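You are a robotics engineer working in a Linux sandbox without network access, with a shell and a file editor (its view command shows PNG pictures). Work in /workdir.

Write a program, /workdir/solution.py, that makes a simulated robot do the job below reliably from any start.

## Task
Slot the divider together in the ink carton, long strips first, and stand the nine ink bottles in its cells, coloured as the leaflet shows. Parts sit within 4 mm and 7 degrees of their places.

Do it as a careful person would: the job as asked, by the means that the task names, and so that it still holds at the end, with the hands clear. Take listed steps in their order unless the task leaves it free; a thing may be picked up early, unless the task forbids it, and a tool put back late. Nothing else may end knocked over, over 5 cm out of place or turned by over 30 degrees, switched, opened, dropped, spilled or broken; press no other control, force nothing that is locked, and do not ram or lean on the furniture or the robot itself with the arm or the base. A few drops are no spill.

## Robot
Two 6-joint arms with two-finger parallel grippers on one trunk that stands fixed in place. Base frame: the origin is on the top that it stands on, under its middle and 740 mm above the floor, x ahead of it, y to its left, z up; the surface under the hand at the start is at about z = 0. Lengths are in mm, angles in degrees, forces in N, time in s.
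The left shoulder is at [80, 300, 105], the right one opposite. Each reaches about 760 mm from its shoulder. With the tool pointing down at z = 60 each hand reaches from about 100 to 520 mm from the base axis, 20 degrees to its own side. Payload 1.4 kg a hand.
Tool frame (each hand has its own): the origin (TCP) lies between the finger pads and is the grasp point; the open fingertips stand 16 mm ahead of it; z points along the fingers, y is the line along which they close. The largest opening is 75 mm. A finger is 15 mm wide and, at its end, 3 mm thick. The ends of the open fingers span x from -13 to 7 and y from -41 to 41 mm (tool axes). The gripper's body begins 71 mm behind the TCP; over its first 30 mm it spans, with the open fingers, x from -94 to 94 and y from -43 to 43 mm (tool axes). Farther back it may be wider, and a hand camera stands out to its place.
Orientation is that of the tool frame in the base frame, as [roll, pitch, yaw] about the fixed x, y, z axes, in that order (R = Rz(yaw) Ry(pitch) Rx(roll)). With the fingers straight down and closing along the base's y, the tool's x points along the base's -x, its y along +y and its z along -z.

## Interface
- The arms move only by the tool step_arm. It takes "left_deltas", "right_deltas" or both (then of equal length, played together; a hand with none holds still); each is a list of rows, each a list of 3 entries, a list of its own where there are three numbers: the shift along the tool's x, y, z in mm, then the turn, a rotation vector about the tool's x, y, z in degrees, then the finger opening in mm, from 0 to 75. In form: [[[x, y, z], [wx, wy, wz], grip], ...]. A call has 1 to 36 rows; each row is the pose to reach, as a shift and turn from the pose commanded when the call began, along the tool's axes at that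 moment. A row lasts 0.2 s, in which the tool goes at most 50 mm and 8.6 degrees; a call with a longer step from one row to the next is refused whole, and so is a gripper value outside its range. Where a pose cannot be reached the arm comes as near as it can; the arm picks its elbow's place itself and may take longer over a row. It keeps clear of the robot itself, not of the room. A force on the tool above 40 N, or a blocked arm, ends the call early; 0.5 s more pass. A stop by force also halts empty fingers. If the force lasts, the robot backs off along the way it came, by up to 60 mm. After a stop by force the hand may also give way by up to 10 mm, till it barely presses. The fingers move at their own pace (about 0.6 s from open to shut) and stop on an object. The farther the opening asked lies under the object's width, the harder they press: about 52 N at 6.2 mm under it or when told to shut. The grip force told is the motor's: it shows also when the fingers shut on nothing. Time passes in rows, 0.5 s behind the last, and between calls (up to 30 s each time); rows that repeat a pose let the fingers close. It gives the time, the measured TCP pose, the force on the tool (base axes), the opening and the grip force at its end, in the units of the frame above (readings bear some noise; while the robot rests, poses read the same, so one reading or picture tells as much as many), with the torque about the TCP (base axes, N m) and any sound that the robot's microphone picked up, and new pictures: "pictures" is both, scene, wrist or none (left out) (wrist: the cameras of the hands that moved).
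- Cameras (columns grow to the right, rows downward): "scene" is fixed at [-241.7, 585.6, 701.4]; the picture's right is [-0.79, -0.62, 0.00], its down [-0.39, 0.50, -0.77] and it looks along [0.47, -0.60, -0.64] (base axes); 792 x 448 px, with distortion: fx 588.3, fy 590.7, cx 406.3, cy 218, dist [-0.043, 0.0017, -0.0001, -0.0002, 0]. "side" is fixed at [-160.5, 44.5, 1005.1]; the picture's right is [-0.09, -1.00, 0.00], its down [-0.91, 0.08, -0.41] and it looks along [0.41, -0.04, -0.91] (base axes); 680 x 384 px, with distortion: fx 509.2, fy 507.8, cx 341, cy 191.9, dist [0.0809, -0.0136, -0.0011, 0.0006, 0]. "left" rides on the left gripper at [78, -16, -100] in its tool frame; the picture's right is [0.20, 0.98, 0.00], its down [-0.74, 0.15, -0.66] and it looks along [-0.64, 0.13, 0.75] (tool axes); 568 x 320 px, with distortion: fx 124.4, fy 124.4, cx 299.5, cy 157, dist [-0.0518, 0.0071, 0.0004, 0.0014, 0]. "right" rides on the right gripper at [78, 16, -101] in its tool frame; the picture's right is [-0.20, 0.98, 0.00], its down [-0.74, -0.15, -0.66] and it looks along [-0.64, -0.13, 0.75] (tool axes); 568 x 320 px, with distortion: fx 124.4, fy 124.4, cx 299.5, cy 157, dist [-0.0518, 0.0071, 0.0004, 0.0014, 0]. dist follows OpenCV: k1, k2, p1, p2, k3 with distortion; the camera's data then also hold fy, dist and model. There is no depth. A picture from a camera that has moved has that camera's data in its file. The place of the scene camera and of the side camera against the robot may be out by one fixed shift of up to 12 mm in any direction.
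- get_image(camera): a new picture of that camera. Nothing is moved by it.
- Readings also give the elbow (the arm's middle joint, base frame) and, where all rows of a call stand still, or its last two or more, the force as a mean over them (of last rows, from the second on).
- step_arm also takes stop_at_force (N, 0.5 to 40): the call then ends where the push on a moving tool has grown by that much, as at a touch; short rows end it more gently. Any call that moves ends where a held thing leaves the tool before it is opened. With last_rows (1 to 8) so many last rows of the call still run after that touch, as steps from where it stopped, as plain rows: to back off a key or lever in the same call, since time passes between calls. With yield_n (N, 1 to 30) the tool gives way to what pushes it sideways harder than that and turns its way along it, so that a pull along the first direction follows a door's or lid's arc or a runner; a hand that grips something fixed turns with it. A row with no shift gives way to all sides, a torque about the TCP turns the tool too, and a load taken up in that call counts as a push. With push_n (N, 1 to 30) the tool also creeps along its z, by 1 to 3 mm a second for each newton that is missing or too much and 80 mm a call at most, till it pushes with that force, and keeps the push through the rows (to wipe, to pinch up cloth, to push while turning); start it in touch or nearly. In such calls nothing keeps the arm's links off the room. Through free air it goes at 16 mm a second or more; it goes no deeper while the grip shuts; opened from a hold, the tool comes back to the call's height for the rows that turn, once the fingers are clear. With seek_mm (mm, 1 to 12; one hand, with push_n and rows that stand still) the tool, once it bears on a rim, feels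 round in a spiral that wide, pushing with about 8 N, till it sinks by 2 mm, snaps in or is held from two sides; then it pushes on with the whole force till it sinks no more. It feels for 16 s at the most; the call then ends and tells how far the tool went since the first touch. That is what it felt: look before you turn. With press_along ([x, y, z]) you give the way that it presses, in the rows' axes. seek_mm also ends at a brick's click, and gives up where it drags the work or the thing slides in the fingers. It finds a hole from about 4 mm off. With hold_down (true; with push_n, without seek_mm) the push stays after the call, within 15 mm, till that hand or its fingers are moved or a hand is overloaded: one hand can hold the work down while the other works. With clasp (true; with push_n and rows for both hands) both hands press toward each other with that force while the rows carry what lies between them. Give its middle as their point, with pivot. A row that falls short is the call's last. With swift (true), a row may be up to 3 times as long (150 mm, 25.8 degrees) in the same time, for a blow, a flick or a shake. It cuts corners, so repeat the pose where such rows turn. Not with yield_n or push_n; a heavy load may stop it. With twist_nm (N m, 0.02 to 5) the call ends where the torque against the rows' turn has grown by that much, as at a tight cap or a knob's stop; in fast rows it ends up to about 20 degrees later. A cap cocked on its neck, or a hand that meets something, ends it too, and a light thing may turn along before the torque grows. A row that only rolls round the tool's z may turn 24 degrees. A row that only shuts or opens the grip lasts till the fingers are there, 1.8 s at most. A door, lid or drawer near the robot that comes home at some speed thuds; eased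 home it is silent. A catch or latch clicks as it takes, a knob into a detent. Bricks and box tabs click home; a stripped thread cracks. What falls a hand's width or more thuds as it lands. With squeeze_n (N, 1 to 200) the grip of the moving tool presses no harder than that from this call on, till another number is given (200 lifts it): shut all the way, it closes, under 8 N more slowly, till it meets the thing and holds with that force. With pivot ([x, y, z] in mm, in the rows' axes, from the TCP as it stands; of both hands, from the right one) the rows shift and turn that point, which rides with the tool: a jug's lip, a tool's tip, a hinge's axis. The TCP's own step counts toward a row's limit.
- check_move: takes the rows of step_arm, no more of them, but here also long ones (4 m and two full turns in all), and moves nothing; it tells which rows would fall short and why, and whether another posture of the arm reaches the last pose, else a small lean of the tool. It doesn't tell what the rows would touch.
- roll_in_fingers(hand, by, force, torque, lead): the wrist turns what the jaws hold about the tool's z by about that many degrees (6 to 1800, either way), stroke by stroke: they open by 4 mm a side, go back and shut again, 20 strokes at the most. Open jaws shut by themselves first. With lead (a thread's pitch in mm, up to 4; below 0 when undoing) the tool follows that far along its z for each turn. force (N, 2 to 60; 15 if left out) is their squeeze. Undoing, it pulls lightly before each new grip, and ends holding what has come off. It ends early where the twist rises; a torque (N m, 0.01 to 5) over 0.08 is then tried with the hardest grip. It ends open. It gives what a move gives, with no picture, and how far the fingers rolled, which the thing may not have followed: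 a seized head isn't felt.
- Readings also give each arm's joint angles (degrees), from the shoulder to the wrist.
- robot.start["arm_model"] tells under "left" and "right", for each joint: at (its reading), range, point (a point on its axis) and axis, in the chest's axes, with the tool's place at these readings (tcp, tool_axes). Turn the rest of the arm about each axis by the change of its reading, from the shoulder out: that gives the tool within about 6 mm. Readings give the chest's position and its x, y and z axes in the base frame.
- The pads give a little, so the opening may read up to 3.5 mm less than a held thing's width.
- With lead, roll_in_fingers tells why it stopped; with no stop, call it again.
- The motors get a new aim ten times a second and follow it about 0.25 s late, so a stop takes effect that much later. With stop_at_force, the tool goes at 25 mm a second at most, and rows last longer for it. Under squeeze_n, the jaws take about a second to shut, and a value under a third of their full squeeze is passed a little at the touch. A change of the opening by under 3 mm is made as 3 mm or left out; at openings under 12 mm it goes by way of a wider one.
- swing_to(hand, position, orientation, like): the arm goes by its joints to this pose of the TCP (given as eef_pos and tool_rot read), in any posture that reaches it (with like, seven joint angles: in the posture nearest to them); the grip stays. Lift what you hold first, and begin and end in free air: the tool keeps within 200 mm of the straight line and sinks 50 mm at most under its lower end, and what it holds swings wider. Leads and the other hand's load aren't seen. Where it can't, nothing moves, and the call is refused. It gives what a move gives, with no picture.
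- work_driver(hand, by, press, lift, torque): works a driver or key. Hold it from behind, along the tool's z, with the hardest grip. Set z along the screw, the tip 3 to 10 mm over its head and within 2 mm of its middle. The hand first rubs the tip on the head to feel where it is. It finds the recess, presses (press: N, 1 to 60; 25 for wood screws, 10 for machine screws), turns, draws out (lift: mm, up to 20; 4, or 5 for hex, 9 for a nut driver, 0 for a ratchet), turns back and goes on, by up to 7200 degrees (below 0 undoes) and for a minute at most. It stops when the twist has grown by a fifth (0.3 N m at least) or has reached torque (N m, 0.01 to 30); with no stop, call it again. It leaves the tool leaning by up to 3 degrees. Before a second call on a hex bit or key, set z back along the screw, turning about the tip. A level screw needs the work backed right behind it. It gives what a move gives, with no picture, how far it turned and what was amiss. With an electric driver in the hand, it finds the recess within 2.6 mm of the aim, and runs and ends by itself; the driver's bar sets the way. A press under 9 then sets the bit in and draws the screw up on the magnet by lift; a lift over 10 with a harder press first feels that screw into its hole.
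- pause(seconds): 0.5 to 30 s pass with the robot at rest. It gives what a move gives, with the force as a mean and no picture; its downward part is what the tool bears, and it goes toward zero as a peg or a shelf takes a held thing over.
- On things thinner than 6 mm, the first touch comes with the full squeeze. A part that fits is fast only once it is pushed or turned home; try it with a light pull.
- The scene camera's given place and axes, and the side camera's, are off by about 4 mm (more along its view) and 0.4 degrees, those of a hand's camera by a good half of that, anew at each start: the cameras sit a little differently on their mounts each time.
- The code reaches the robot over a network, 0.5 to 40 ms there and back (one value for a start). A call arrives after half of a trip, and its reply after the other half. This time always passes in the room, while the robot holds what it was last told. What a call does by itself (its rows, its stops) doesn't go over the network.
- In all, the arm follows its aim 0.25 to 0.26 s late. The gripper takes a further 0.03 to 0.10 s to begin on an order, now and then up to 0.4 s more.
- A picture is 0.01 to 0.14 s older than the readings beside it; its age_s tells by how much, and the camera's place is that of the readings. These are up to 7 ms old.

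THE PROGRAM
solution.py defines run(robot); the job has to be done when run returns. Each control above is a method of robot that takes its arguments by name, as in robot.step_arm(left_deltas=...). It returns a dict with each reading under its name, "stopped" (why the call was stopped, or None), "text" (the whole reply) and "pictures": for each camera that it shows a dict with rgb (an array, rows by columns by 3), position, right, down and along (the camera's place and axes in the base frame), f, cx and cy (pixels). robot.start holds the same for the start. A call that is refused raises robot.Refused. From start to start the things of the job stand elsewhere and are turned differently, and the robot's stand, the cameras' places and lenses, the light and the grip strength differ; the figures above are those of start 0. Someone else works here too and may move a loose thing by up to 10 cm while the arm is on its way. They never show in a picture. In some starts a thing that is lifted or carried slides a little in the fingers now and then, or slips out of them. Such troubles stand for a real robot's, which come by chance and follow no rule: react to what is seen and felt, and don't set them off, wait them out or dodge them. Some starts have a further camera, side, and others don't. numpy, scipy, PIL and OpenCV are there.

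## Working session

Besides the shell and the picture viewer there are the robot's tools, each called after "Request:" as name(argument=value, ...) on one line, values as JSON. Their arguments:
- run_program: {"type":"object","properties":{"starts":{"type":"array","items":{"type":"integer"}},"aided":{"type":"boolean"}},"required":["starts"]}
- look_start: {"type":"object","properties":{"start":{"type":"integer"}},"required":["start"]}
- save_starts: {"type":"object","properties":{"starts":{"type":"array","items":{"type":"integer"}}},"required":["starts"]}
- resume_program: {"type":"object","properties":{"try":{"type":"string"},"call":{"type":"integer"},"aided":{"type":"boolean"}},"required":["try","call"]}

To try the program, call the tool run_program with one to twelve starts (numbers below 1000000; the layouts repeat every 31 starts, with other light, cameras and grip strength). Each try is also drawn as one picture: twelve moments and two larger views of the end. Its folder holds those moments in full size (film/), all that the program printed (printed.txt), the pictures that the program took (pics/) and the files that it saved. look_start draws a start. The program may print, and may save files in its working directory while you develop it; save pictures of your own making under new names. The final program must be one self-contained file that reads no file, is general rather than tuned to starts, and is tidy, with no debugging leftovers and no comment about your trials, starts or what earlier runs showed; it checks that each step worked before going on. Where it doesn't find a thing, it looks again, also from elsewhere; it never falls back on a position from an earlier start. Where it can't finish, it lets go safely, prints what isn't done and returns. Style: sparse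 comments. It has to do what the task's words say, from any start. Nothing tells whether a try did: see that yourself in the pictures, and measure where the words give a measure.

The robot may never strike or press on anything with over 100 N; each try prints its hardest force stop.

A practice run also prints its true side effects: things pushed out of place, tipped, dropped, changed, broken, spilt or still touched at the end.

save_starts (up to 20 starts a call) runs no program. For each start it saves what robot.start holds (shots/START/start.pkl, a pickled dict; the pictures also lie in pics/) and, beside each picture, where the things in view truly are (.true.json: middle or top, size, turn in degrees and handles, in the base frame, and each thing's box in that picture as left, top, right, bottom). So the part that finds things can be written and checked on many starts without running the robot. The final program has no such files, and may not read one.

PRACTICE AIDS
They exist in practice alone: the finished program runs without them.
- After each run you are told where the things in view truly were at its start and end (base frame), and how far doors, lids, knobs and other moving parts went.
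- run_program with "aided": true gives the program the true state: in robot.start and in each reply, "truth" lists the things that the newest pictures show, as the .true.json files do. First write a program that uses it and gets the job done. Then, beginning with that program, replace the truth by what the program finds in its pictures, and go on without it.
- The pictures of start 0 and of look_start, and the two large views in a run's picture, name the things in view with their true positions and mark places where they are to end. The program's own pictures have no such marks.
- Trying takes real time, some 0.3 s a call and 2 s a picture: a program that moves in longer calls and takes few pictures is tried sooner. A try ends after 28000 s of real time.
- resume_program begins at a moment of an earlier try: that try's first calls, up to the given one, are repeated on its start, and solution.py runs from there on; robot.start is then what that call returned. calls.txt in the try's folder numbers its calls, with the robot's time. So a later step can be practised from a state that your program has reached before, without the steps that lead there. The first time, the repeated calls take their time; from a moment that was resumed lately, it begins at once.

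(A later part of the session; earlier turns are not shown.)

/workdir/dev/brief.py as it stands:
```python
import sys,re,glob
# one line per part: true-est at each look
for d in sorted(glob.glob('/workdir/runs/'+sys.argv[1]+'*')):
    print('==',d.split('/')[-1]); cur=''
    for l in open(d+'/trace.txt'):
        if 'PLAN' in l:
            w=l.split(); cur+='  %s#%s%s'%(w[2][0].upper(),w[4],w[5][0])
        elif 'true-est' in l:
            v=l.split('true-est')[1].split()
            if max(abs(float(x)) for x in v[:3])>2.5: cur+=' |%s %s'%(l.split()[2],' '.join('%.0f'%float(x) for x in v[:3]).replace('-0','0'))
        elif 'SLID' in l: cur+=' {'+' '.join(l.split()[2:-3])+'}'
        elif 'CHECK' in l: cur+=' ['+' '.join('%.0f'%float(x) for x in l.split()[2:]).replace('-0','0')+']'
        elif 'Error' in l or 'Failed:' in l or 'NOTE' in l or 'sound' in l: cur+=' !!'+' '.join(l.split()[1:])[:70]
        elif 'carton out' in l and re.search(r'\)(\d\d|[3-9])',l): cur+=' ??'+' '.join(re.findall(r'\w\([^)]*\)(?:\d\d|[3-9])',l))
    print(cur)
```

Request:
run_program(starts=[1,2,3,4,5,7,8,9], aided=true)

```text
start 1: the program ran to its end; ended at 236 s after 157 calls; force stops 0; side effects: short strip is still touched; picture: runs/017_start1/film.png
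truly, at the start (base frame, mm): ink carton middle [290.0, -3.0, 25.0], turned 27.0 degrees; long divider strip middle [197.0, 271.0, 33.0], turned -119.0 degrees; short divider strip middle [274.0, 228.0, 33.0], turned -119.0 degrees; long divider strip middle [236.0, 250.0, 33.0], turned -119.0 degrees; short divider strip middle [312.0, 206.0, 33.0], turned -119.0 degrees; red ink bottle middle [85.0, -171.0, 40.0], turned -158.0 degrees; green ink bottle middle [168.0, -167.0, 40.0], turned 152.0 degrees; blue ink bottle middle [264.0, -213.0, 40.0], turned 127.0 degrees; green ink bottle middle [390.0, -146.0, 40.0], turned -114.0 degrees; yellow ink bottle middle [439.0, -315.0, 40.0], turned 65.0 degrees; green ink bottle middle [91.0, 23.0, 40.0], turned 9.0 degrees; blue ink bottle middle [158.0, -391.0, 40.0], turned -130.0 degrees; green ink bottle middle [305.0, -289.0, 40.0], turned 11.0 degrees; red ink bottle middle [-45.0, -131.0, 40.0], turned -11.0 degrees; red plug middle [303.0, 352.0, 7.0], turned -90.0 degrees; strip stand middle [255.0, 239.0, 11.0], turned -119.0 degrees
truly, at the end (base frame, mm): ink carton middle [306.0, -45.0, 25.0], turned 30.0 degrees; long divider strip middle [320.0, -69.0, 24.0], turned 29.0 degrees; short divider strip middle [283.0, -58.0, 53.0], turned 120.0 degrees; long divider strip middle [295.0, -25.0, 25.0], turned -150.0 degrees; short divider strip middle [313.0, 206.0, 33.0], turned -119.0 degrees; red ink bottle middle [85.0, -171.0, 40.0], turned -158.0 degrees; green ink bottle middle [168.0, -167.0, 40.0], turned 152.0 degrees; blue ink bottle middle [264.0, -213.0, 40.0], turned 127.0 degrees; green ink bottle middle [390.0, -146.0, 40.0], turned -114.0 degrees; yellow ink bottle middle [439.0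, -315.0, 40.0], turned 65.0 degrees; green ink bottle middle [91.0, 23.0, 40.0], turned 9.0 degrees; blue ink bottle middle [158.0, -391.0, 40.0], turned -130.0 degrees; green ink bottle middle [305.0, -289.0, 40.0], turned 11.0 degrees; red ink bottle middle [-45.0, -131.0, 40.0], turned -11.0 degrees; ink carton leaflet middle [568.0, -37.0, 133.0], turned -90.0 degrees; strip stand middle [255.0, 239.0, 11.0], turned -119.0 degrees
Refused: row 1 steps farther than a row can; nothing moved
real time 329 s, 46 pictures

start 2: the program ran to its end; ended at 830 s after 465 calls; force stops 0; side effects: ink red is still touched; picture: runs/017_start2/film.png
truly, at the start (base frame, mm): ink carton middle [372.0, -244.0, 25.0], turned -83.0 degrees; long divider strip middle [201.0, -78.0, 33.0], turned -62.0 degrees; short divider strip middle [279.0, -37.0, 33.0], turned -62.0 degrees; long divider strip middle [240.0, -57.0, 33.0], turned -62.0 degrees; short divider strip middle [318.0, -16.0, 33.0], turned -62.0 degrees; red ink bottle middle [494.0, -250.0, 40.0], turned 89.0 degrees; green ink bottle middle [309.0, -390.0, 40.0], turned -170.0 degrees; blue ink bottle middle [348.0, -584.0, 40.0], turned 56.0 degrees; green ink bottle middle [396.0, -399.0, 40.0], turned 33.0 degrees; yellow ink bottle middle [505.0, -579.0, 40.0], turned 147.0 degrees; green ink bottle middle [62.0, -505.0, 40.0], turned 4.0 degrees; blue ink bottle middle [194.0, -346.0, 40.0], turned -123.0 degrees; green ink bottle middle [429.0, -512.0, 40.0], turned -36.0 degrees; red ink bottle middle [332.0, -507.0, 40.0], turned 102.0 degrees; blue plug middle [404.0, 252.0, 7.0], turned -90.0 degrees; blue plug middle [404.0, 338.0, 7.0], turned -90.0 degrees
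truly, at the end (base frame, mm): ink carton middle [375.0, -239.0, 25.0], turned -83.0 degrees; long divider strip middle [352.0, -242.0, 25.0], turned -83.0 degrees; short divider strip middle [371.0, -213.0, 25.0], turned -172.0 degrees; long divider strip middle [398.0, -236.0, 25.0], turned -83.0 degrees; short divider strip middle [378.0, -266.0, 25.0], turned -173.0 degrees; red ink bottle middle [423.0, -282.0, 135.0], turned 87.0 degrees; green ink bottle middle [309.0, -390.0, 40.0], turned -170.0 degrees; blue ink bottle middle [348.0, -584.0, 40.0], turned 56.0 degrees; green ink bottle middle [423.0, -231.0, 43.0], turned 53.0 degrees; yellow ink bottle middle [505.0, -579.0, 40.0], turned 147.0 degrees; green ink bottle middle [62.0, -505.0, 40.0], turned 4.0 degrees; blue ink bottle middle [416.0, -182.0, 43.0], turned -133.0 degrees; green ink bottle middle [429.0, -512.0, 40.0], turned -36.0 degrees; red ink bottle middle [332.0, -507.0, 40.0], turned 102.0 degrees; blue lead middle [291.0, 295.0, 3.0]; ink carton leaflet middle [666.0, -307.0, 133.0], turned -89.0 degrees
lib.Failed: the carton is no longer there
real time 1084 s, 161 pictures

start 3: the program ran to its end; ended at 497 s after 368 calls; force stops 0; side effects: ink green is still touched; picture: runs/017_start3/film.png
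truly, at the start (base frame, mm): ink carton middle [399.0, -240.0, 25.0], turned 79.0 degrees; long divider strip middle [260.0, -18.0, 33.0], turned -109.0 degrees; short divider strip middle [343.0, -46.0, 33.0], turned -109.0 degrees; long divider strip middle [302.0, -32.0, 33.0], turned -109.0 degrees; short divider strip middle [385.0, -61.0, 33.0], turned -109.0 degrees; red ink bottle middle [218.0, -187.0, 40.0], turned -35.0 degrees; green ink bottle middle [337.0, -526.0, 40.0], turned 3.0 degrees; blue ink bottle middle [208.0, -359.0, 40.0], turned -175.0 degrees; green ink bottle middle [364.0, -375.0, 40.0], turned 89.0 degrees; yellow ink bottle middle [443.0, -452.0, 40.0], turned 0.0 degrees; green ink bottle middle [202.0, -462.0, 40.0], turned 177.0 degrees; blue ink bottle middle [282.0, -448.0, 40.0], turned 157.0 degrees; green ink bottle middle [572.0, -566.0, 40.0], turned -157.0 degrees; red ink bottle middle [316.0, -599.0, 40.0], turned 2.0 degrees; blue plug middle [404.0, 252.0, 7.0], turned -90.0 degrees; blue plug middle [404.0, 338.0, 7.0], turned -90.0 degrees
truly, at the end (base frame, mm): ink carton middle [403.0, -236.0, 25.0], turned 79.0 degrees; long divider strip middle [426.0, -240.0, 25.0], turned -101.0 degrees; short divider strip middle [399.0, -261.0, 25.0], turned 169.0 degrees; long divider strip middle [382.0, -230.0, 25.0], turned -99.0 degrees; short divider strip middle [408.0, -209.0, 25.0], turned 169.0 degrees; red ink bottle middle [366.0, -174.0, 43.0], turned -19.0 degrees; green ink bottle middle [391.0, -290.0, 85.0], turned 50.0 degrees; blue ink bottle middle [346.0, -279.0, 43.0], turned -112.0 degrees; green ink bottle middle [357.0, -227.0, 43.0], turned 135.0 degrees; yellow ink bottle middle [443.0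, -452.0, 40.0], turned 0.0 degrees; green ink bottle middle [202.0, -462.0, 40.0], turned 177.0 degrees; blue ink bottle middle [282.0, -448.0, 40.0], turned 157.0 degrees; green ink bottle middle [572.0, -566.0, 40.0], turned -157.0 degrees; red ink bottle middle [316.0, -599.0, 40.0], turned 2.0 degrees; blue lead middle [291.0, 295.0, 3.0]; ink carton leaflet middle [637.0, -248.0, 133.0], turned -84.0 degrees
lib.Failed: the green bottle has caught on an edge
real time 655 s, 105 pictures

start 4: the program ran to its end; ended at 438 s after 309 calls; force stops 0; side effects: none; picture: runs/017_start4/film.png
truly, at the start (base frame, mm): ink carton middle [357.0, -236.0, 25.0], turned -86.0 degrees; long divider strip middle [222.0, -18.0, 33.0], turned -106.0 degrees; short divider strip middle [307.0, -42.0, 33.0], turned -106.0 degrees; long divider strip middle [264.0, -30.0, 33.0], turned -106.0 degrees; short divider strip middle [349.0, -54.0, 33.0], turned -106.0 degrees; red ink bottle middle [156.0, -258.0, 40.0], turned -165.0 degrees; green ink bottle middle [147.0, -487.0, 40.0], turned 117.0 degrees; blue ink bottle middle [217.0, -319.0, 40.0], turned -86.0 degrees; green ink bottle middle [445.0, -375.0, 40.0], turned 73.0 degrees; yellow ink bottle middle [370.0, -426.0, 40.0], turned 178.0 degrees; green ink bottle middle [228.0, -478.0, 40.0], turned -57.0 degrees; blue ink bottle middle [483.0, -561.0, 40.0], turned 155.0 degrees; green ink bottle middle [478.0, -179.0, 40.0], turned 173.0 degrees; red ink bottle middle [364.0, -506.0, 40.0], turned 72.0 degrees; blue plug middle [404.0, 252.0, 7.0], turned -90.0 degrees; blue plug middle [404.0, 338.0, 7.0], turned -90.0 degrees
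truly, at the end (base frame, mm): ink carton middle [386.0, -231.0, 25.0], turned -87.0 degrees; long divider strip middle [362.0, -232.0, 25.0], turned -87.0 degrees; short divider strip middle [385.0, -203.0, 29.0], turned -177.0 degrees; long divider strip middle [386.0, -231.0, 6.0], turned -87.0 degrees; short divider strip middle [387.0, -257.0, 29.0], turned -177.0 degrees; red ink bottle middle [156.0, -258.0, 40.0], turned -165.0 degrees; green ink bottle middle [147.0, -487.0, 40.0], turned 117.0 degrees; blue ink bottle middle [425.0, -178.0, 43.0], turned -24.0 degrees; green ink bottle middle [429.0, -227.0, 43.0], turned 84.0 degrees; yellow ink bottle middle [370.0, -426.0, 40.0], turned 178.0 degrees; green ink bottle middle [228.0, -478.0, 40.0], turned -57.0 degrees; blue ink bottle middle [483.0, -561.0, 40.0], turned 155.0 degrees; green ink bottle middle [517.0, -96.0, 40.0], turned 176.0 degrees; red ink bottle middle [433.0, -280.0, 43.0], turned 105.0 degrees; blue lead middle [291.0, 295.0, 3.0]; ink carton leaflet middle [656.0, -251.0, 133.0], turned -86.0 degrees
lib.Failed: the carton is no longer there
real time 580 s, 93 pictures

start 5: the program ran to its end; ended at 373 s after 243 calls; force stops 0; side effects: short strip is still touched; picture: runs/017_start5/film.png
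truly, at the start (base frame, mm): ink carton middle [423.0, -256.0, 25.0], turned -80.0 degrees; long divider strip middle [310.0, -58.0, 33.0], turned -99.0 degrees; short divider strip middle [397.0, -71.0, 33.0], turned -99.0 degrees; long divider strip middle [354.0, -64.0, 33.0], turned -99.0 degrees; short divider strip middle [441.0, -78.0, 33.0], turned -99.0 degrees; red ink bottle middle [233.0, -428.0, 40.0], turned 109.0 degrees; green ink bottle middle [241.0, -33.0, 40.0], turned 11.0 degrees; blue ink bottle middle [468.0, -406.0, 40.0], turned 131.0 degrees; green ink bottle middle [479.0, -490.0, 40.0], turned -139.0 degrees; yellow ink bottle middle [350.0, -419.0, 40.0], turned -34.0 degrees; green ink bottle middle [296.0, -252.0, 40.0], turned 172.0 degrees; blue ink bottle middle [214.0, -334.0, 40.0], turned 126.0 degrees; green ink bottle middle [584.0, -593.0, 40.0], turned -39.0 degrees; red ink bottle middle [324.0, -575.0, 40.0], turned -104.0 degrees; blue plug middle [404.0, 252.0, 7.0], turned -90.0 degrees; blue plug middle [404.0, 338.0, 7.0], turned -90.0 degrees
truly, at the end (base frame, mm): ink carton middle [433.0, -249.0, 25.0], turned -84.0 degrees; long divider strip middle [437.0, -249.0, 6.0], turned 96.0 degrees; short divider strip middle [427.0, -223.0, 116.0], turned -173.0 degrees; long divider strip middle [480.0, -244.0, 6.0], turned 96.0 degrees; short divider strip middle [441.0, -77.0, 33.0], turned -98.0 degrees; red ink bottle middle [233.0, -428.0, 40.0], turned 109.0 degrees; green ink bottle middle [241.0, -33.0, 40.0], turned 11.0 degrees; blue ink bottle middle [468.0, -406.0, 40.0], turned 131.0 degrees; green ink bottle middle [479.0, -490.0, 40.0], turned -139.0 degrees; yellow ink bottle middle [350.0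, -419.0, 40.0], turned -34.0 degrees; green ink bottle middle [296.0, -252.0, 40.0], turned 172.0 degrees; blue ink bottle middle [214.0, -334.0, 40.0], turned 126.0 degrees; green ink bottle middle [584.0, -593.0, 40.0], turned -39.0 degrees; red ink bottle middle [324.0, -575.0, 40.0], turned -104.0 degrees; blue lead middle [291.0, 295.0, 3.0]; strip stand middle [376.0, -68.0, 11.0], turned -98.0 degrees
lib.Failed: the short strip cannot reach its seat
real time 552 s, 77 pictures

start 7: the program ran to its end; ended at 787 s after 462 calls; force stops 0; side effects: none; picture: runs/017_start7/film.png
truly, at the start (base frame, mm): ink carton middle [229.0, -291.0, 25.0], turned 22.0 degrees; long divider strip middle [204.0, -93.0, 33.0], turned -66.0 degrees; short divider strip middle [285.0, -57.0, 33.0], turned -66.0 degrees; long divider strip middle [244.0, -75.0, 33.0], turned -66.0 degrees; short divider strip middle [325.0, -39.0, 33.0], turned -66.0 degrees; red ink bottle middle [353.0, -457.0, 40.0], turned 37.0 degrees; green ink bottle middle [287.0, -460.0, 40.0], turned -177.0 degrees; blue ink bottle middle [255.0, -536.0, 40.0], turned -68.0 degrees; green ink bottle middle [462.0, -408.0, 40.0], turned 71.0 degrees; yellow ink bottle middle [502.0, -577.0, 40.0], turned 42.0 degrees; green ink bottle middle [73.0, -450.0, 40.0], turned -157.0 degrees; blue ink bottle middle [431.0, -240.0, 40.0], turned 135.0 degrees; green ink bottle middle [373.0, -323.0, 40.0], turned -112.0 degrees; red ink bottle middle [286.0, -679.0, 40.0], turned -130.0 degrees; blue plug middle [354.0, 288.0, 7.0], turned -90.0 degrees; blue plug middle [354.0, 202.0, 7.0], turned -90.0 degrees
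truly, at the end (base frame, mm): ink carton middle [224.0, -281.0, 25.0], turned 18.0 degrees; long divider strip middle [232.0, -302.0, 25.0], turned -163.0 degrees; short divider strip middle [199.0, -288.0, 25.0], turned 109.0 degrees; long divider strip middle [217.0, -258.0, 25.0], turned -163.0 degrees; short divider strip middle [250.0, -273.0, 25.0], turned 109.0 degrees; red ink bottle middle [257.0, -222.0, 43.0], turned 83.0 degrees; green ink bottle middle [287.0, -460.0, 40.0], turned -177.0 degrees; blue ink bottle middle [255.0, -536.0, 40.0], turned -68.0 degrees; green ink bottle middle [462.0, -408.0, 40.0], turned 71.0 degrees; yellow ink bottle middle [502.0, -577.0, 40.0], turned 42.0 degrees; green ink bottle middle [73.0, -450.0, 40.0], turned -157.0 degrees; blue ink bottle middle [159.0, -251.0, 43.0], turned 104.0 degrees; green ink bottle middle [205.0, -237.0, 43.0], turned -112.0 degrees; red ink bottle middle [286.0, -679.0, 40.0], turned -130.0 degrees; blue lead middle [241.0, 245.0, 3.0]; blue plug middle [354.0, 288.0, 7.0], turned -90.0 degrees
lib.Failed: no green bottle is in sight and in reach
real time 910 s, 176 pictures

start 8: the program ran to its end; ended at 194 s after 135 calls; force stops 0; side effects: short strip is still touched; picture: runs/017_start8/film.png
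truly, at the start (base frame, mm): ink carton middle [367.0, -256.0, 25.0], turned -91.0 degrees; long divider strip middle [339.0, -24.0, 33.0], turned -114.0 degrees; short divider strip middle [420.0, -60.0, 33.0], turned -114.0 degrees; long divider strip middle [379.0, -42.0, 33.0], turned -114.0 degrees; short divider strip middle [460.0, -77.0, 33.0], turned -114.0 degrees; red ink bottle middle [423.0, -616.0, 40.0], turned 94.0 degrees; green ink bottle middle [287.0, -457.0, 40.0], turned -91.0 degrees; blue ink bottle middle [213.0, -145.0, 40.0], turned 98.0 degrees; green ink bottle middle [436.0, -405.0, 40.0], turned -57.0 degrees; yellow ink bottle middle [492.0, -248.0, 40.0], turned 145.0 degrees; green ink bottle middle [144.0, -618.0, 40.0], turned 50.0 degrees; blue ink bottle middle [306.0, -592.0, 40.0], turned 1.0 degrees; green ink bottle middle [355.0, -429.0, 40.0], turned 123.0 degrees; red ink bottle middle [195.0, -378.0, 40.0], turned 159.0 degrees; blue plug middle [404.0, 252.0, 7.0], turned -90.0 degrees; blue plug middle [404.0, 338.0, 7.0], turned -90.0 degrees
truly, at the end (base frame, mm): ink carton middle [369.0, -256.0, 25.0], turned -92.0 degrees; long divider strip middle [346.0, -256.0, 25.0], turned -92.0 degrees; short divider strip middle [364.0, -230.0, 116.0], turned 179.0 degrees; long divider strip middle [392.0, -257.0, 29.0], turned -91.0 degrees; short divider strip middle [460.0, -77.0, 33.0], turned -114.0 degrees; red ink bottle middle [423.0, -616.0, 40.0], turned 94.0 degrees; green ink bottle middle [287.0, -457.0, 40.0], turned -91.0 degrees; blue ink bottle middle [213.0, -145.0, 40.0], turned 98.0 degrees; green ink bottle middle [436.0, -405.0, 40.0], turned -57.0 degrees; yellow ink bottle middle [492.0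, -248.0, 40.0], turned 145.0 degrees; green ink bottle middle [144.0, -618.0, 40.0], turned 50.0 degrees; blue ink bottle middle [306.0, -592.0, 40.0], turned 1.0 degrees; green ink bottle middle [355.0, -429.0, 40.0], turned 123.0 degrees; red ink bottle middle [195.0, -378.0, 40.0], turned 159.0 degrees; blue lead middle [291.0, 295.0, 3.0]; strip stand middle [399.0, -51.0, 11.0], turned -114.0 degrees
lib.Failed: the short strip cannot reach its seat
real time 267 s, 41 pictures

start 9: the program ran to its end; ended at 848 s after 552 calls; force stops 0; side effects: none; picture: runs/017_start9/film.png
truly, at the start (base frame, mm): ink carton middle [258.0, 50.0, 25.0], turned -90.0 degrees; long divider strip middle [208.0, 292.0, 33.0], turned -98.0 degrees; short divider strip middle [295.0, 279.0, 33.0], turned -98.0 degrees; long divider strip middle [252.0, 285.0, 33.0], turned -98.0 degrees; short divider strip middle [339.0, 272.0, 33.0], turned -98.0 degrees; red ink bottle middle [386.0, 54.0, 40.0], turned 22.0 degrees; green ink bottle middle [134.0, 117.0, 40.0], turned 136.0 degrees; blue ink bottle middle [326.0, -214.0, 40.0], turned -87.0 degrees; green ink bottle middle [408.0, -86.0, 40.0], turned -77.0 degrees; yellow ink bottle middle [449.0, -271.0, 40.0], turned 10.0 degrees; green ink bottle middle [115.0, -45.0, 40.0], turned 164.0 degrees; blue ink bottle middle [215.0, -170.0, 40.0], turned -119.0 degrees; green ink bottle middle [281.0, -81.0, 40.0], turned -7.0 degrees; red ink bottle middle [228.0, -265.0, 40.0], turned 18.0 degrees; strip stand middle [273.0, 282.0, 11.0], turned -98.0 degrees; red plug middle [303.0, 402.0, 7.0], turned -90.0 degrees
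truly, at the end (base frame, mm): ink carton middle [254.0, 54.0, 25.0], turned -93.0 degrees; long divider strip middle [277.0, 53.0, 25.0], turned 86.0 degrees; short divider strip middle [252.0, 27.0, 25.0], turned 177.0 degrees; long divider strip middle [230.0, 54.0, 25.0], turned 87.0 degrees; short divider strip middle [256.0, 80.0, 25.0], turned 177.0 degrees; red ink bottle middle [210.0, 112.0, 43.0], turned 1.0 degrees; green ink bottle middle [251.0, 5.0, 43.0], turned 141.0 degrees; blue ink bottle middle [326.0, -214.0, 40.0], turned -87.0 degrees; green ink bottle middle [300.0, 49.0, 43.0], turned -76.0 degrees; yellow ink bottle middle [255.0, 49.0, 43.0], turned 78.0 degrees; green ink bottle middle [255.0, 109.0, 43.0], turned -143.0 degrees; blue ink bottle middle [202.0, 2.0, 43.0], turned -77.0 degrees; green ink bottle middle [206.0, 56.0, 43.0], turned 17.0 degrees; red ink bottle middle [295.0, -5.0, 43.0], turned 69.0 degrees; red lead middle [191.0, 445.0, 3.0]; red plug middle [303.0, 402.0, 7.0], turned -90.0 degrees
lib.Failed: the carton is no longer there
real time 1065 s, 166 pictures
```

```bash
cd /workdir/dev; python3 brief.py 017 | cut -c1-2600
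```

```text
== 017_start1
  L#18l [8]  L#51l [8 8]  S#83l {35 held 0.91 -1.4 0.0 1.1 -0.0 8.6 -0.0} !!NOTE the short strip has caught on an edge |37 0 3 0 {38 held 0.71 -2.1 -0.0 1.4 -0.0 9.0 -0.0} !!NOTE the short strip has caught on an edge |39 1 -3 2 |40 0 3 -1 {41 held 0.55 -5.5 -0.0 1.0 0.0 -12.8 -0.0} !!NOTE the short strip has caught on an edge {42 held 0.56 -1.1 -0.0 1.2 -0.0 0.8 -0.0} |42 -1 -4 -1 {43 held 0.56 0.0 0.0 -0.0 -0.0 0.0 0.0} {44 held 0.54 0.0 0.0 0.0 0.0 0.0 0.0} |44 0 -3 -1 {45 held 0.56 -0.2 0.0 -0.0 0.0 0.0 0.0} |45 -1 -4 -1 {46 held 0.57 1.3 0.0 3.6 0.0 -2.6 -0.0} !!NOTE the short strip does not go down
== 017_start2
  L#36r [7]  L#70r [8 7]  S#101r {41 held 0.89 -3.9 0.0 2.0 0.0 9.8 0.0} !!NOTE the short strip has caught on an edge [7 5 10]  S#146r {52 held 0.93 -0.2 0.0 -4.2 0.0 -1.5 -0.0} [8 7 9 9]  B#176r {64 held 0.36 0.3 0.1 -1.2 -0.0 0.9 0.0} [8 28 1 1 -4]  G#205r |70 1 -1 3 !!NOTE the green bottle has caught on an edge {75 held 0.39 -0.2 0.1 0.5 0.0 -0.0 0.0} [9 31 -2 0 -4]  R#247r !!NOTE the carton is no longer there !!NOTE the carton is no longer there !!NOTE the carton is no longer there !!NOTE the carton is no longer there |140 1 -4 3 |141 0 -3 3 |142 1 -3 2 !!NOTE the red bottle has caught on an edge !!NOTE the carton is no longer there !!NOTE the carton is no longer there !!NOTE the carton is no longer there !!the carton is no longer there
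== 017_start3
  L#18r [8]  L#49r [8 8]  S#82r {35 held 0.94 -4.3 -0.0 1.8 -0.0 9.7 -0.0} !!NOTE the short strip has caught on an edge [6 7 9]  S#128r {48 held 0.94 -3.9 -0.0 1.6 0.0 8.2 -0.0} !!NOTE the short strip has caught on an edge {51 held 0.81 -3.6 -0.0 1.5 0.0 9.0 0.0} [6 8 9 9]  B#173r |58 -1 2 3 {61 held 0.37 0.5 -0.2 -0.7 0.2 0.5 0.0} [9 28 -1 -1 -1]  G#203r |66 -2 2 3 |67 -2 1 5 {68 held 0.65 -1.1 0.3 2.5 -0.2 -0.1 -0.0} |68 -1 0 3 {69 held 0.29 0.5 0.2 -0.4 -0.0 -0.0 -0.0} [8 27 1 -1 -2]  R#233r {77 held 0.43 0.6 -0.0 0.1 0.2 -0.2 0.0} [7 28 2 -3 -1]  G#261r |83 0 3 2 {84 held 0.59 -0.8 0.2 0.8 -0.1 0.4 -0.0} !!NOTE the green bottle has caught on an edge |86 -1 2 3 !!NOTE the green bottle has caught on an edge |89 0 3 2 {90 held 0.59 0.0 0.2 0.4 0.0 -0.1 0.0} !!NOTE the green bottle has caught on an edge !!NOTE the green bottle has caught on an edge |95 -1 3 3 {96 held 0.57 -0.1 0.3 0.8 -0.0 -0.3 -0.0} !!NOTE the green bottle has caught on an edge |98 0 4 3 {99 held 0.59 0.1 0.2 1.0 0.2 -0.8 0.0} !!NOTE the green bottle has caught on an edge {102 held 0.59 0.3 0.1 0.7 0.1 -0.7 0.0} !!NOTE the green bottle has caught on an edge !!NOTE the green bottle has caught on an edge !!the green bottle has caught on an edge
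== 017_start4Traceback (most recent call last):
  File "/workdir/dev/brief.py", line 12, in <module>
    elif 'CHECK' in l: cur+=' ['+' '.join('%.0f'%float(x) for x in l.split()[2:]).replace('-0','0')+']'
                                 ~~~~~~~~^^^^^^^^^^^^^^^^^^^^^^^^^^^^^^^^^^^^^^^^
  File "/workdir/dev/brief.py", line 12, in <genexpr>
    elif 'CHECK' in l: cur+=' ['+' '.join('%.0f'%float(x) for x in l.split()[2:]).replace('-0','0')+']'
                                                 ~~~~~^^^
ValueError: could not convert string to float: 'Bottle(ink),'
```

```bash
cd /workdir/dev; sed -i "s/elif 'CHECK' in l:/elif l.split()[1:2]==['CHECK']:/" brief.py; python3 brief.py 017 | tail -n +7 | cut -c1-1800; grep -v "go#" ../runs/017_start1/trace.txt | sed -n '38,75p' | cut -c1-200
```

```text
== 017_start4
  L#18r {13 held 0.91 -0.2 -0.0 -3.0 -0.0 -0.0 0.0} [8]  L#49r [8 8]  S#78r {35 held 0.90 -3.3 -0.0 1.5 0.0 10.1 -0.0} !!NOTE the short strip has caught on an edge !!NOTE the short strip does not go down !!NOTE the short strip does not go down ??l(1.0 -0.0 6.0)90 [7 1 9]  S#159r {58 held 0.91 -4.1 -0.0 1.7 0.0 9.8 0.0} !!NOTE the short strip has caught on an edge {61 held 0.78 -3.3 -0.0 1.1 0.0 9.8 -0.0} !!NOTE the short strip has caught on an edge ??l(0.0 0.0 6.0)90 s(26.0 -0.4 29.0)3 [7 2 9 9]  B#221r |71 1 -3 3 ??l(0.0 0.0 6.0)90 s(26.0 -0.4 29.0)3 [10 24 1 -2 -4]  G#249r !!NOTE the green has moved  G#255r |81 -1 -2 3 |82 -1 -3 4 |83 -1 -2 3 ??l(0.0 0.0 6.0)90 s(26.0 -0.4 29.0)3 [10 32 -1 -1 -3]  R#282r !!the carton is no longer there
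== 017_start5
  L#18r [8]  L#50r [9 8]  S#84r !!NOTE the carton is no longer there !!NOTE the carton is no longer there !!NOTE the short strip does not go down !!NOTE the short strip does not go down !!NOTE the short strip does not go down !!NOTE the short strip does not go down {77 held 0.89 -3.0 -0.0 1.4 -0.0 9.4 -0.0} !!NOTE the short strip has caught on an edge !!NOTE the short strip cannot reach its seat !!the short strip cannot reach its seat
== 017_start7
  L#18r [8]  L#50r [8 8]  S#80r [6 8 9]  S#111r {43 held 0.91 -0.7 -0.0 -5.6 -0.0 -0.4 0.0} [6 8 9 10] !!NOTE no blue bottle is in sight and in reach !!NOTE no blue bottle is in sight and in reach !!NOTE no blue bottle is in sight and in reach !!NOTE no blue bottle is in sight and in reach !!NOTE no blue bottle is in sight and in reach !!NOTE no blue bottle is in sight and in reach  B#248l {100 held 0.95 -1.6 -0.1 -6.9 -0.4 -0.7 0.0} |100 -1 3 2 |101 -1 4 1 {103 held 0.34 -1.4 0.0 0.9 -0.1 4.0 0.0} [9 24 0 1 -1]  G#282r {111 held 0.47 0.6 -0.2 -0.5 0.2 -0.1 -0.0} [10 33 -2 0 -4]  R#313r {119 held 0.29 0.3 -0.2 -0.4 0.2 0.4 0.0} [9 32 -2 -2 -3] !!NOTE no green bottle is in sight and in reach !!NOTE no green bottle is in sight and in reach !!NOTE no green bottle is in sight and in reach !!NOTE no green bottle is in sight and in reach !!NOTE no green bottle is in sight and in reach !!NOTE no green bottle is in sight and in reach !!NOTE no green bottle is in sight and in reach !!NOTE no green bottle is in sight and in reach !!no green bottle is in sight and in reach
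== 017_start8
  L#18r [8]  L#52r [8 7]  S#83r {35 held 0.96 -3.4 -0.0 1.8 0.0 8.6 -0.0} !!NOTE the short strip has caught on an edge |36 0 3 1 {38 held 0.73 -2.9 -0.0 1.6 0.0 9.4 -0.0} !!NOTE the short strip has caught on an edge {39 held 0.71 5.7 -0.0 -0.1 0.0 -2.6 0.0} |40 1 -8 1 {41 held 0.56 -1.2 -0.0 2.8 0.0 24.4 -0.0} |41 0 -6 -2 !!NOTE the short strip has caught on an edge !!NOTE the short strip cannot reach its seat !!NOTE the short strip cannot reach its seat !!NOTE the short strip cannot reach its seat !!NOTE the short strip cannot reach its seat !!NOTE the short strip cannot reach its seat !!the short strip cannot reach its seat
== 017_start9
  L#18l [8]  L#48l [7 8]  S#80l {35 held 0.88 -3.9 -0.0 2.5 -0.0 8.6 -0.0} !!NOTE the short strip has caught on an edge [4 8 9]  S#123l {48 held 0.88 -3.8 -0.0 1.9 0.0 9.8 -0.0} !!NOTE the short strip has caught on an edge [4 8 9 9]  B#165r {61 held 0.37 -0.0 0.1 0.1 -0.0 -0.4 -0.0} [7 24 -2 -1 1]  G#194r |67 1 -1 -3 {68 held 0.52 0.2 -0.0 0.5 -0.1 -0.3 0.0} {69 held 0.33 -0.1 -0.1 1.0 0.0 -0.0 -0.0} [7 27 0 0 0]  R#227l {77 held 0.30 0.1 0.1 1.9 -0.0 -0.5 -0.0} [9 31 1 -1 -3]  G#256l |82 0 3 2 |83 0 4 4 {84 held 0.59 0.4 -0.1 -0.4 0.1 0.0 0.0} |84 0 4 4 {85 held 0.16 -0.4 0.0 -0.4 -0.0 -0.9 0.0} [8 22 5 1 -2]  Y#288r {90 held 0.89 2.7 -0.6 -2.2 -0.2 -1.8 0.0} !!NOTE the carton is no longer there !!NOTE the yellow bottle has caught on an edge {110 held 0.56 -0.1 -0.0 -0.6 -0.0 0.9 -0.0} {111 held 0.20 -0.0 -0.2 0.1 0.2 -0.4 -0.0} [7 28 -2 0 -2]  G#370l !!NOTE the green bottle has caught on an edge |119 1 1 3 {121 held 0.58 -0.1 0.3 0.8 0.0 -0.3 0.0} !!NOTE the green bottle has caught on an edge {122 held 0.89 1.5 0.2 -3.1 -0.0 0.7 0.0} |122 1 2 3 {123 held 0.84 -1.9 -0.4 2.9 0.3 -0.5 0.0} !!NOTE the green bottle has caught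 on an edge {125 held 0.84 2.1 0.2 -4.0 0.0 1.3 -0.0} |125 1 1 3 {126 held 0.90 -2.5 -0.3 3.8 -0.2 -0.8 -0.0} !!NOTE the green bottle has caught on an edge {128 held 0.82 2.0 0.4 -3.3 -0.2 0.6 -0.0} !!NOTE the green bottle has caught on an edge {133 held 0.51 0.5 0.3 -1.0 -0.0 0.6 -0.0} {134 held 0.28 0.1 0.0 0.7 -0.1 -0.7 -0.0} [10 30 2 1 -1]  R#456r {142 held 0.35 0.6 0.2 -0.5 -0.1 0.2 0.0} [8 28 1 -1 -5]  G#487r !!NOTE the carton is no longer there |162 -2 3 2 {164 held 0.33 -0.2 -0.0 1.2 -0.0 -0.3 0.0} {165 held 0.12 -0.2 -0.0 -0.0 0.0 -0.5 -0.0} !!the carton is no longer there
 189     steer 0.9 -1.1 0.5 -2.2 0.5 0.2 0.1
 191     steer 0.5 0.3 -0.7 0.6 0.1 -0.1 -0.5
 193     steer 0.5 -0.6 0.0 0.3 0.7 -0.5 -0.1
 196   pic 25 held 0.98 0.0 0.0 -0.0 -0.0 0.0 -0.0 w 3.5 
 196   pic 25 carton out 3.5 sup 1.00 n 195 surp 10 at 289.1 -3.2 28.5 | rel 0.6 20.9 55.3 -0.5 0.2 -0.5 | true-est -0.5 0.6 0.7 tilt 1
 199   pic 26 held 0.97 0.0 0.0 -0.0 0.0 -0.0 -0.0 w 3.5 
 199   pic 26 carton out 0.4 sup 1.00 n 164 surp 1 at 289.0 -3.3 28.3 | rel 0.9 22.5 29.4 -0.2 -0.2 0.6 | true-est -0.7 -0.2 -0.4 tilt 1
 199     steer 1.0 0.9 -1.0 -0.6 -0.2 -0.2 0.6
 201   pic 27 held 0.97 0.0 0.0 -0.0 0.0 -0.0 -0.0 w 3.5 
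 204     grip (20.0,) 20.5
 207   pic 28 carton out 1.0 sup 1.00 n 173 surp 1 at 288.9 -3.3 28.5 | rel l(-0.1 -23.7 25.0)0 l(0.6 22.4 25.0)0
 207 CHECK 8.3 8.5
 208 PLAN short call 83 left cost 2.1 tilt 20 x -2 pick 180 place -90 way [-0. -1.  0.] angle 9
 210   pic 29 stand out 4.8 sup 0.88 n 175 surp 7 at 255.2 240.3 -118.3 | rel 4.1 19.7 120.4 -0.5 -1.1 179.6
 212   pic 30 stand out 1.1 sup 0.80 n 165 surp 2 at 254.8 239.4 -118.4 | rel -2.4 20.0 53.8 0.0 -0.6 -179.9
 212     steer 0.8 2.4 2.0 -1.2 0.4 0.0 0.1
 214   pic 31 stand out 1.1 sup 0.74 n 142 surp 2 at 253.7 239.1 -118.6 | rel -0.4 23.3 32.6 0.0 -0.7 -179.7
 215     steer 0.8 0.2 0.5 -0.9 0.8 0.1 0.2
 218     grip (0.0,) 3.5
 219   pic 32 held 1.00 0.0 0.0 -0.0 0.0 0.0 -0.0 w 3.5 
 229   pic 33 held 0.94 0.0 0.0 -0.0 -0.0 0.0 -0.0 w 3.5 
 229   pic 33 carton out 10.3 sup 1.00 n 202 surp 7 at 288.1 -3.8 28.5 | rel -26.2 2.8 107.8 0.8 1.2 -89.8 | true-est -1.1 -0.8 0.2 tilt 1
 233   pic 34 held 0.93 0.0 0.0 -0.0 0.0 0.0 -0.0 w 3.5 
 233   pic 34 carton out 1.6 sup 1.00 n 197 surp 4 at 286.8 -1.4 28.5 | rel -25.2 0.0 87.5 7.7 6.7 -89.8 | true-est -0.7 0.2 0.5 tilt 9
 233     steer 0.9 0.5 1.3 -0.1 0.6 -0.2 0.0
 235     steer 0.5 -0.9 -0.7 0.3 -0.3 0.4 -0.1
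 237     steer 1.2 -1.4 -0.0 -1.5 -0.1 -0.5 -0.4
 242   pic 35 held 0.91 -1.4 0.0 1.1 -0.0 8.6 -0.0 w 3.5 SLID
 242   pic 35 carton out 2.0 sup 0.99 n 189 surp 5 at 286.7 -2.6 28.9 | rel -27.3 0.6 60.3 6.2 7.0 -90.1 | true-est 0.1 1.4 0.7 tilt 9
 242 NOTE the short strip has caught on an edge
 249   pic 36 held 0.88 0.0 0.0 0.0 -0.0 0.0 0.0 w 3.5 
 249   pic 36 carton out 3.0 sup 1.00 n 195 surp 7 at 288.4 -3.4 28.9 | rel -28.6 5.1 109.4 0.9 0.9 -90.5 | true-est 0.5 -0.3 1.6 tilt 1
 253   pic 37 held 0.91 -0.3 -0.0 0.0 -0.0 0.4 0.0 w 3.5 
 253   pic 37 carton out 3.9 sup 1.00 n 199 surp 11 at 286.1 -1.7 28.9 | rel -25.2 -2.1 87.9 7.5 7.2 -89.6 | true-est -0.3 3.2 0.1 tilt 10
 254     steer 0.8 -1.2 -0.3 0.4 -0.3 0.9 -0.1
 257     steer 0.3 -0.2 -0.5 -0.0 -0.3 0.4 -0.1
 258     steer 0.3 0.4 -0.1 0.2 -0.1 -0.7 -0.5
 262   pic 38 held 0.71 -2.1 -0.0 1.4 -0.0 9.0 -0.0 w 3.5 SLID
```

```bash
cd /workdir/dev; cat src/01_geom.py src/02_models.py
```

```text
"""Builds the divider in the ink carton and stands the nine bottles in it as the leaflet shows.

The fixed cameras give rough places. Every grasp and every insertion is then steered by fitting
models of the parts to the hand camera's picture. Units are mm and radians.
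"""
import functools
import itertools
from collections import Counter, namedtuple

import cv2
import numpy as np
from scipy.ndimage import gaussian_filter1d, maximum_filter
from scipy.spatial import ConvexHull
from scipy.spatial.transform import Rotation

DEG = np.pi / 180
EX, EY, EZ = np.eye(3)

CARTON = np.array([163.0, 145.0, 50.0])
CARD = 4.0
CELL_PITCH = np.array([53.0, 47.0])
STRIP_LENGTH = {"long": 153.0, "short": 135.0}
STRIP_HEIGHT, FLUTE_PITCH = 42.0, 7.7
STAND = np.array([100.0, 170.0, 22.0])
STAND_SLOTS = [("long", -66.0), ("long", -22.0), ("short", 22.0), ("short", 66.0)]
SLOT_FLOOR = 12.0
BOTTLE_RADIUS, BOTTLE_HEIGHT, CAP_RADIUS = 20.0, 79.0, 14.0
LABEL = (17.5, 40.5)
SHEET = np.array([420.0, 297.0])
SHEET_LEAN = 27 * DEG
INKS = ("red", "green", "blue", "yellow")


class Failed(Exception):
    """A step did not work."""


# ---------------------------------------------------------------- geometry

def rotation(vector):
    return cv2.Rodrigues(np.asarray(vector, float))[0]


def rotvec(matrix):
    return Rotation.from_matrix(matrix).as_rotvec()


def pose(shift=(0, 0, 0), turn=(0, 0, 0)):
    out = np.eye(4)
    out[:3, :3], out[:3, 3] = rotation(turn), shift
    return out


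def on_table(x, y, yaw=0.0):
    return pose((x, y, 0), (0, 0, yaw))


def nudged(frame, twist):
    return frame @ pose(twist[:3], twist[3:])


def between(frame, other):
    """The shift and turn, in the first frame's axes, that lead to the other frame."""
    step = inverse(frame) @ other
    return np.r_[step[:3, 3], rotvec(step[:3, :3])]


def inverse(frame):
    out = np.eye(4)
    out[:3, :3] = frame[:3, :3].T
    out[:3, 3] = -frame[:3, :3].T @ frame[:3, 3]
    return out


def apply(frame, points):
    return np.asarray(points) @ frame[:3, :3].T + frame[:3, 3]


def unit(vectors):
    return vectors / np.maximum(np.linalg.norm(vectors, axis=-1, keepdims=True), 1e-9)


def yaw_of(frame):
    return np.arctan2(frame[1, 0], frame[0, 0])


def wrapped(angle, period=2 * np.pi):
    return (angle + period / 2) % period - period / 2


def grid(*axes):
    return np.stack(np.meshgrid(*axes, indexing="ij"), -1).reshape(-1, len(axes))


# A convex solid is a set of planes (n, d) with n.p + d <= 0 inside.
Solid = namedtuple("Solid", "planes hue")


def hull(points, hue="pale"):
    planes = ConvexHull(np.asarray(points, float)).equations
    return Solid(planes[np.unique(planes.round(5), axis=0, return_index=True)[1]], hue)


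def box(low, high, hue="card"):
    normals = np.vstack([np.eye(3), -np.eye(3)])
    return Solid(np.c_[normals, np.r_[-np.asarray(high, float), low]], hue)


def placed(solids, frame, grow=0.0):
    back = inverse(frame)
    return [Solid(s.planes @ back - [0, 0, 0, grow], s.hue) for s in solids]


def cast(eye, rays, solids):
    """First hit of each ray: its length in rays, the solid (-1 for none) and that solid's face."""
    shape, rays = rays.shape[:-1], rays.reshape(-1, 3)
    length, which, face = np.full(len(rays), np.inf), np.full(len(rays), -1), np.full(len(rays), -1)
    for i, solid in enumerate(solids):
        slope = rays @ solid.planes[:, :3].T
        slope[slope == 0] = 1e-12
        cross = -(solid.planes[:, :3] @ eye + solid.planes[:, 3]) / slope
        entries = np.where(slope < 0, cross, -np.inf)
        enter = entries.max(1)
        hit = (enter < np.where(slope > 0, cross, np.inf).min(1)) & (enter > 0) & (enter < length)
        length[hit], which[hit], face[hit] = enter[hit], i, entries.argmax(1)[hit]
    return length.reshape(shape), which.reshape(shape), face.reshape(shape)


# ---------------------------------------------------------------- models of the things

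OUTLINE, BRINK, FLUTES, STRIPE = range(4)
FINGER_LINES = [((7.7, 1.2, 13), (7.7, 5.8, -12)), ((7.7, 7.6, -18), (7.7, 18.9, -45)), ((-60, 3.3, -40), (-8, 0, 13))]
Edges = namedtuple("Edges", "points tangents spans kinds owners")


class Model:
    """Solids, and the lines on them that show in a picture."""

    def __init__(self):
        self.solids, self.lines = [], []

    def add_box(self, low, high, hue="card", axes=(), frame=np.eye(4), trim=3.0):
        low, high = np.array(low, float), np.array(high, float)
        self.solids += placed([box(low, high, hue)], frame)
        for axis in axes:
            for corner in itertools.product(*[(low[k],) if k == axis else (low[k], high[k]) for k in range(3)]):
                end = np.array(corner)
                end[axis] = high[axis]
                self.add_line(apply(frame, corner), apply(frame, end), OUTLINE, trim)

    def add_line(self, start, end, kind, trim):
        length = np.linalg.norm(end - start)
        trim = min(trim, length / 2)
        count = int((length - 2 * trim) / 4.5) + 1
        for along in np.linspace(trim, length - trim, count):
            tangent = (end - start) / length
            self.lines.append((start + along * tangent, tangent, trim, kind, len(self.solids) - 1))

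    def add_strip(self, size, frame):
        half = np.array([STRIP_LENGTH[size], CARD, STRIP_HEIGHT]) / 2
        if size == "long":
            self.add_box(-half, half, "card", (0, 2), frame, trim=6.0)
        else:
            self.add_box(-half, half - 0.2 * EZ, "pale", (0, 2), frame, trim=6.0)
            self.add_box(half * [-1, -1, 1] - 0.2 * EZ, half, "card", (), frame)
        self.add_line(apply(frame, half * [-1, 0, 1]), apply(frame, half * [1, 0, 1]), FLUTES, 10.0)

    def edges(self, eye):
        return Edges(*map(np.array, zip(*self.lines)))


def carton_model(strips=()):
    """The carton with the given (size, frame) strips in it; x is its long way."""
    model = Model()
    x, y, z = CARTON * [0.5, 0.5, 1]
    for turn, (reach, width) in enumerate([(x, y), (y, x)] * 2):
        side = pose(turn=turn * 90 * DEG * EZ)
        model.add_box((reach - CARD, -width, 0), (reach, width, z), axes=(1,), frame=side, trim=5.0)
        model.add_line(*apply(side, [(reach - CARD - 0.3, s * (width - CARD), z) for s in (-1, 1)]), BRINK, 5.0)
    model.add_box((1 - x, 1 - y, 0), (x - 1, y - 1, CARD))
    for line in CELL_PITCH[1] * np.array([-0.5, 0.5]):
        model.add_line(np.array([8 - x, line, CARD + 0.9]), np.array([x - 8, line, CARD + 0.9]), STRIPE, 5.0)
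    model.solids += [solid for size, frame in strips for solid in placed(strip_model(size).solids, frame)]
    return model


def slot_frame(slot):
    return pose((0, STAND_SLOTS[slot][1], SLOT_FLOOR + STRIP_HEIGHT / 2))


def stand_model(slots):
    model = Model()
    model.add_box(STAND * [-0.5, -0.5, 0], STAND * [0.5, 0.5, 1], axes=(0, 1))
    for slot in slots:
        model.add_strip(STAND_SLOTS[slot][0], slot_frame(slot))
    return model


def strip_model(size):
    model = Model()
    model.add_strip(size, np.eye(4))
    return model


def ring(radius, z, count=16):
    angles = np.arange(count) * 2 * np.pi / count
    return np.c_[radius * np.cos(angles), radius * np.sin(angles), np.full(count, z)]


class BottleModel:
    """An ink bottle; its origin is the middle of its foot."""

    SHOULDER = [(20.0, 44.0), (19.3, 49.5), (17.3, 55.0), (14.0, 60.0)]

    def __init__(self, ink):
        r = BOTTLE_RADIUS
        self.solids = [hull(np.vstack([ring(*step) for step in steps]), hue) for steps, hue in [
            ([(r, 0), (r, LABEL[0])], ink),
            ([(r, LABEL[0]), (r, LABEL[1])], "pale"),
            ([(r, LABEL[1])] + self.SHOULDER, ink),
            ([(CAP_RADIUS, 60), (CAP_RADIUS, BOTTLE_HEIGHT)], ink)]]

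    def edges(self, eye):
        lines = []
        facing = np.arctan2(eye[1], eye[0])
        for radius, z, owner, reach in [(BOTTLE_RADIUS, 0, 0, 75), (BOTTLE_RADIUS, LABEL[0], 0, 66),
                                        (BOTTLE_RADIUS, LABEL[1], 2, 75), (CAP_RADIUS, BOTTLE_HEIGHT, 3, 180)]:
            for a in facing + np.linspace(-reach, reach, 15) * DEG:
                out = np.array([np.cos(a), np.sin(a), 0])
                lines.append((radius * out + z * EZ, np.cross(EZ, out), 1.5, OUTLINE, owner))
        profile = [(BOTTLE_RADIUS, z, 0.0, 0) for z in (3, 7, 11, 15)]
        profile += [(CAP_RADIUS, z, 0.0, 3) for z in (65, 69, 73, 77)]
        profile += [(BOTTLE_RADIUS, 42.5, 0.0, 2), (19.8, 46.5, 0.12, 2), (19.3, 49.5, 0.24, 2), (18.5, 52, 0.36, 2)]
        for radius, z, slope, owner in profile:
            cosine = (radius - slope * (eye[2] - z)) / max(np.hypot(eye[0], eye[1]), 1.0)
            if abs(cosine) < 0.9:
                for a in facing + np.array([-1, 1]) * np.arccos(cosine):
                    out = np.array([np.cos(a), np.sin(a), 0])
                    lines.append((radius * out + z * EZ, unit(EZ - slope * out), 1.5, OUTLINE, owner))
        return Edges(*map(np.array, zip(*lines)))


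def hand_solids(opening):
    """Fingers and gripper body in the tool frame."""
    finger = np.array([(x, y, z) for x, z, thick in [(7, 16, 3), (-5, 16, 3), (7, -55, 24), (7, -70, 24),
                                                      (-90, -55, 24), (-90, -70, 24)] for y in (0, thick)], float)
    fingers = [hull((finger + [0, opening / 2, 0]) * [1, side, 1]) for side in (-1, 1)]
    return fingers + [box((-95, -43, -90), (8, 43, -64), "pale")]



def finger_model(opening):
    """The fingers' outlines as the hand's own camera sees them, in the tool frame."""
    model = Model()
    for side in (-1, 1):
        for line in FINGER_LINES:
            model.add_line(*((np.array(line) + [0, opening / 2, 0]) * [1, side, 1])[::-side], BRINK, 2.0)
    return model
```

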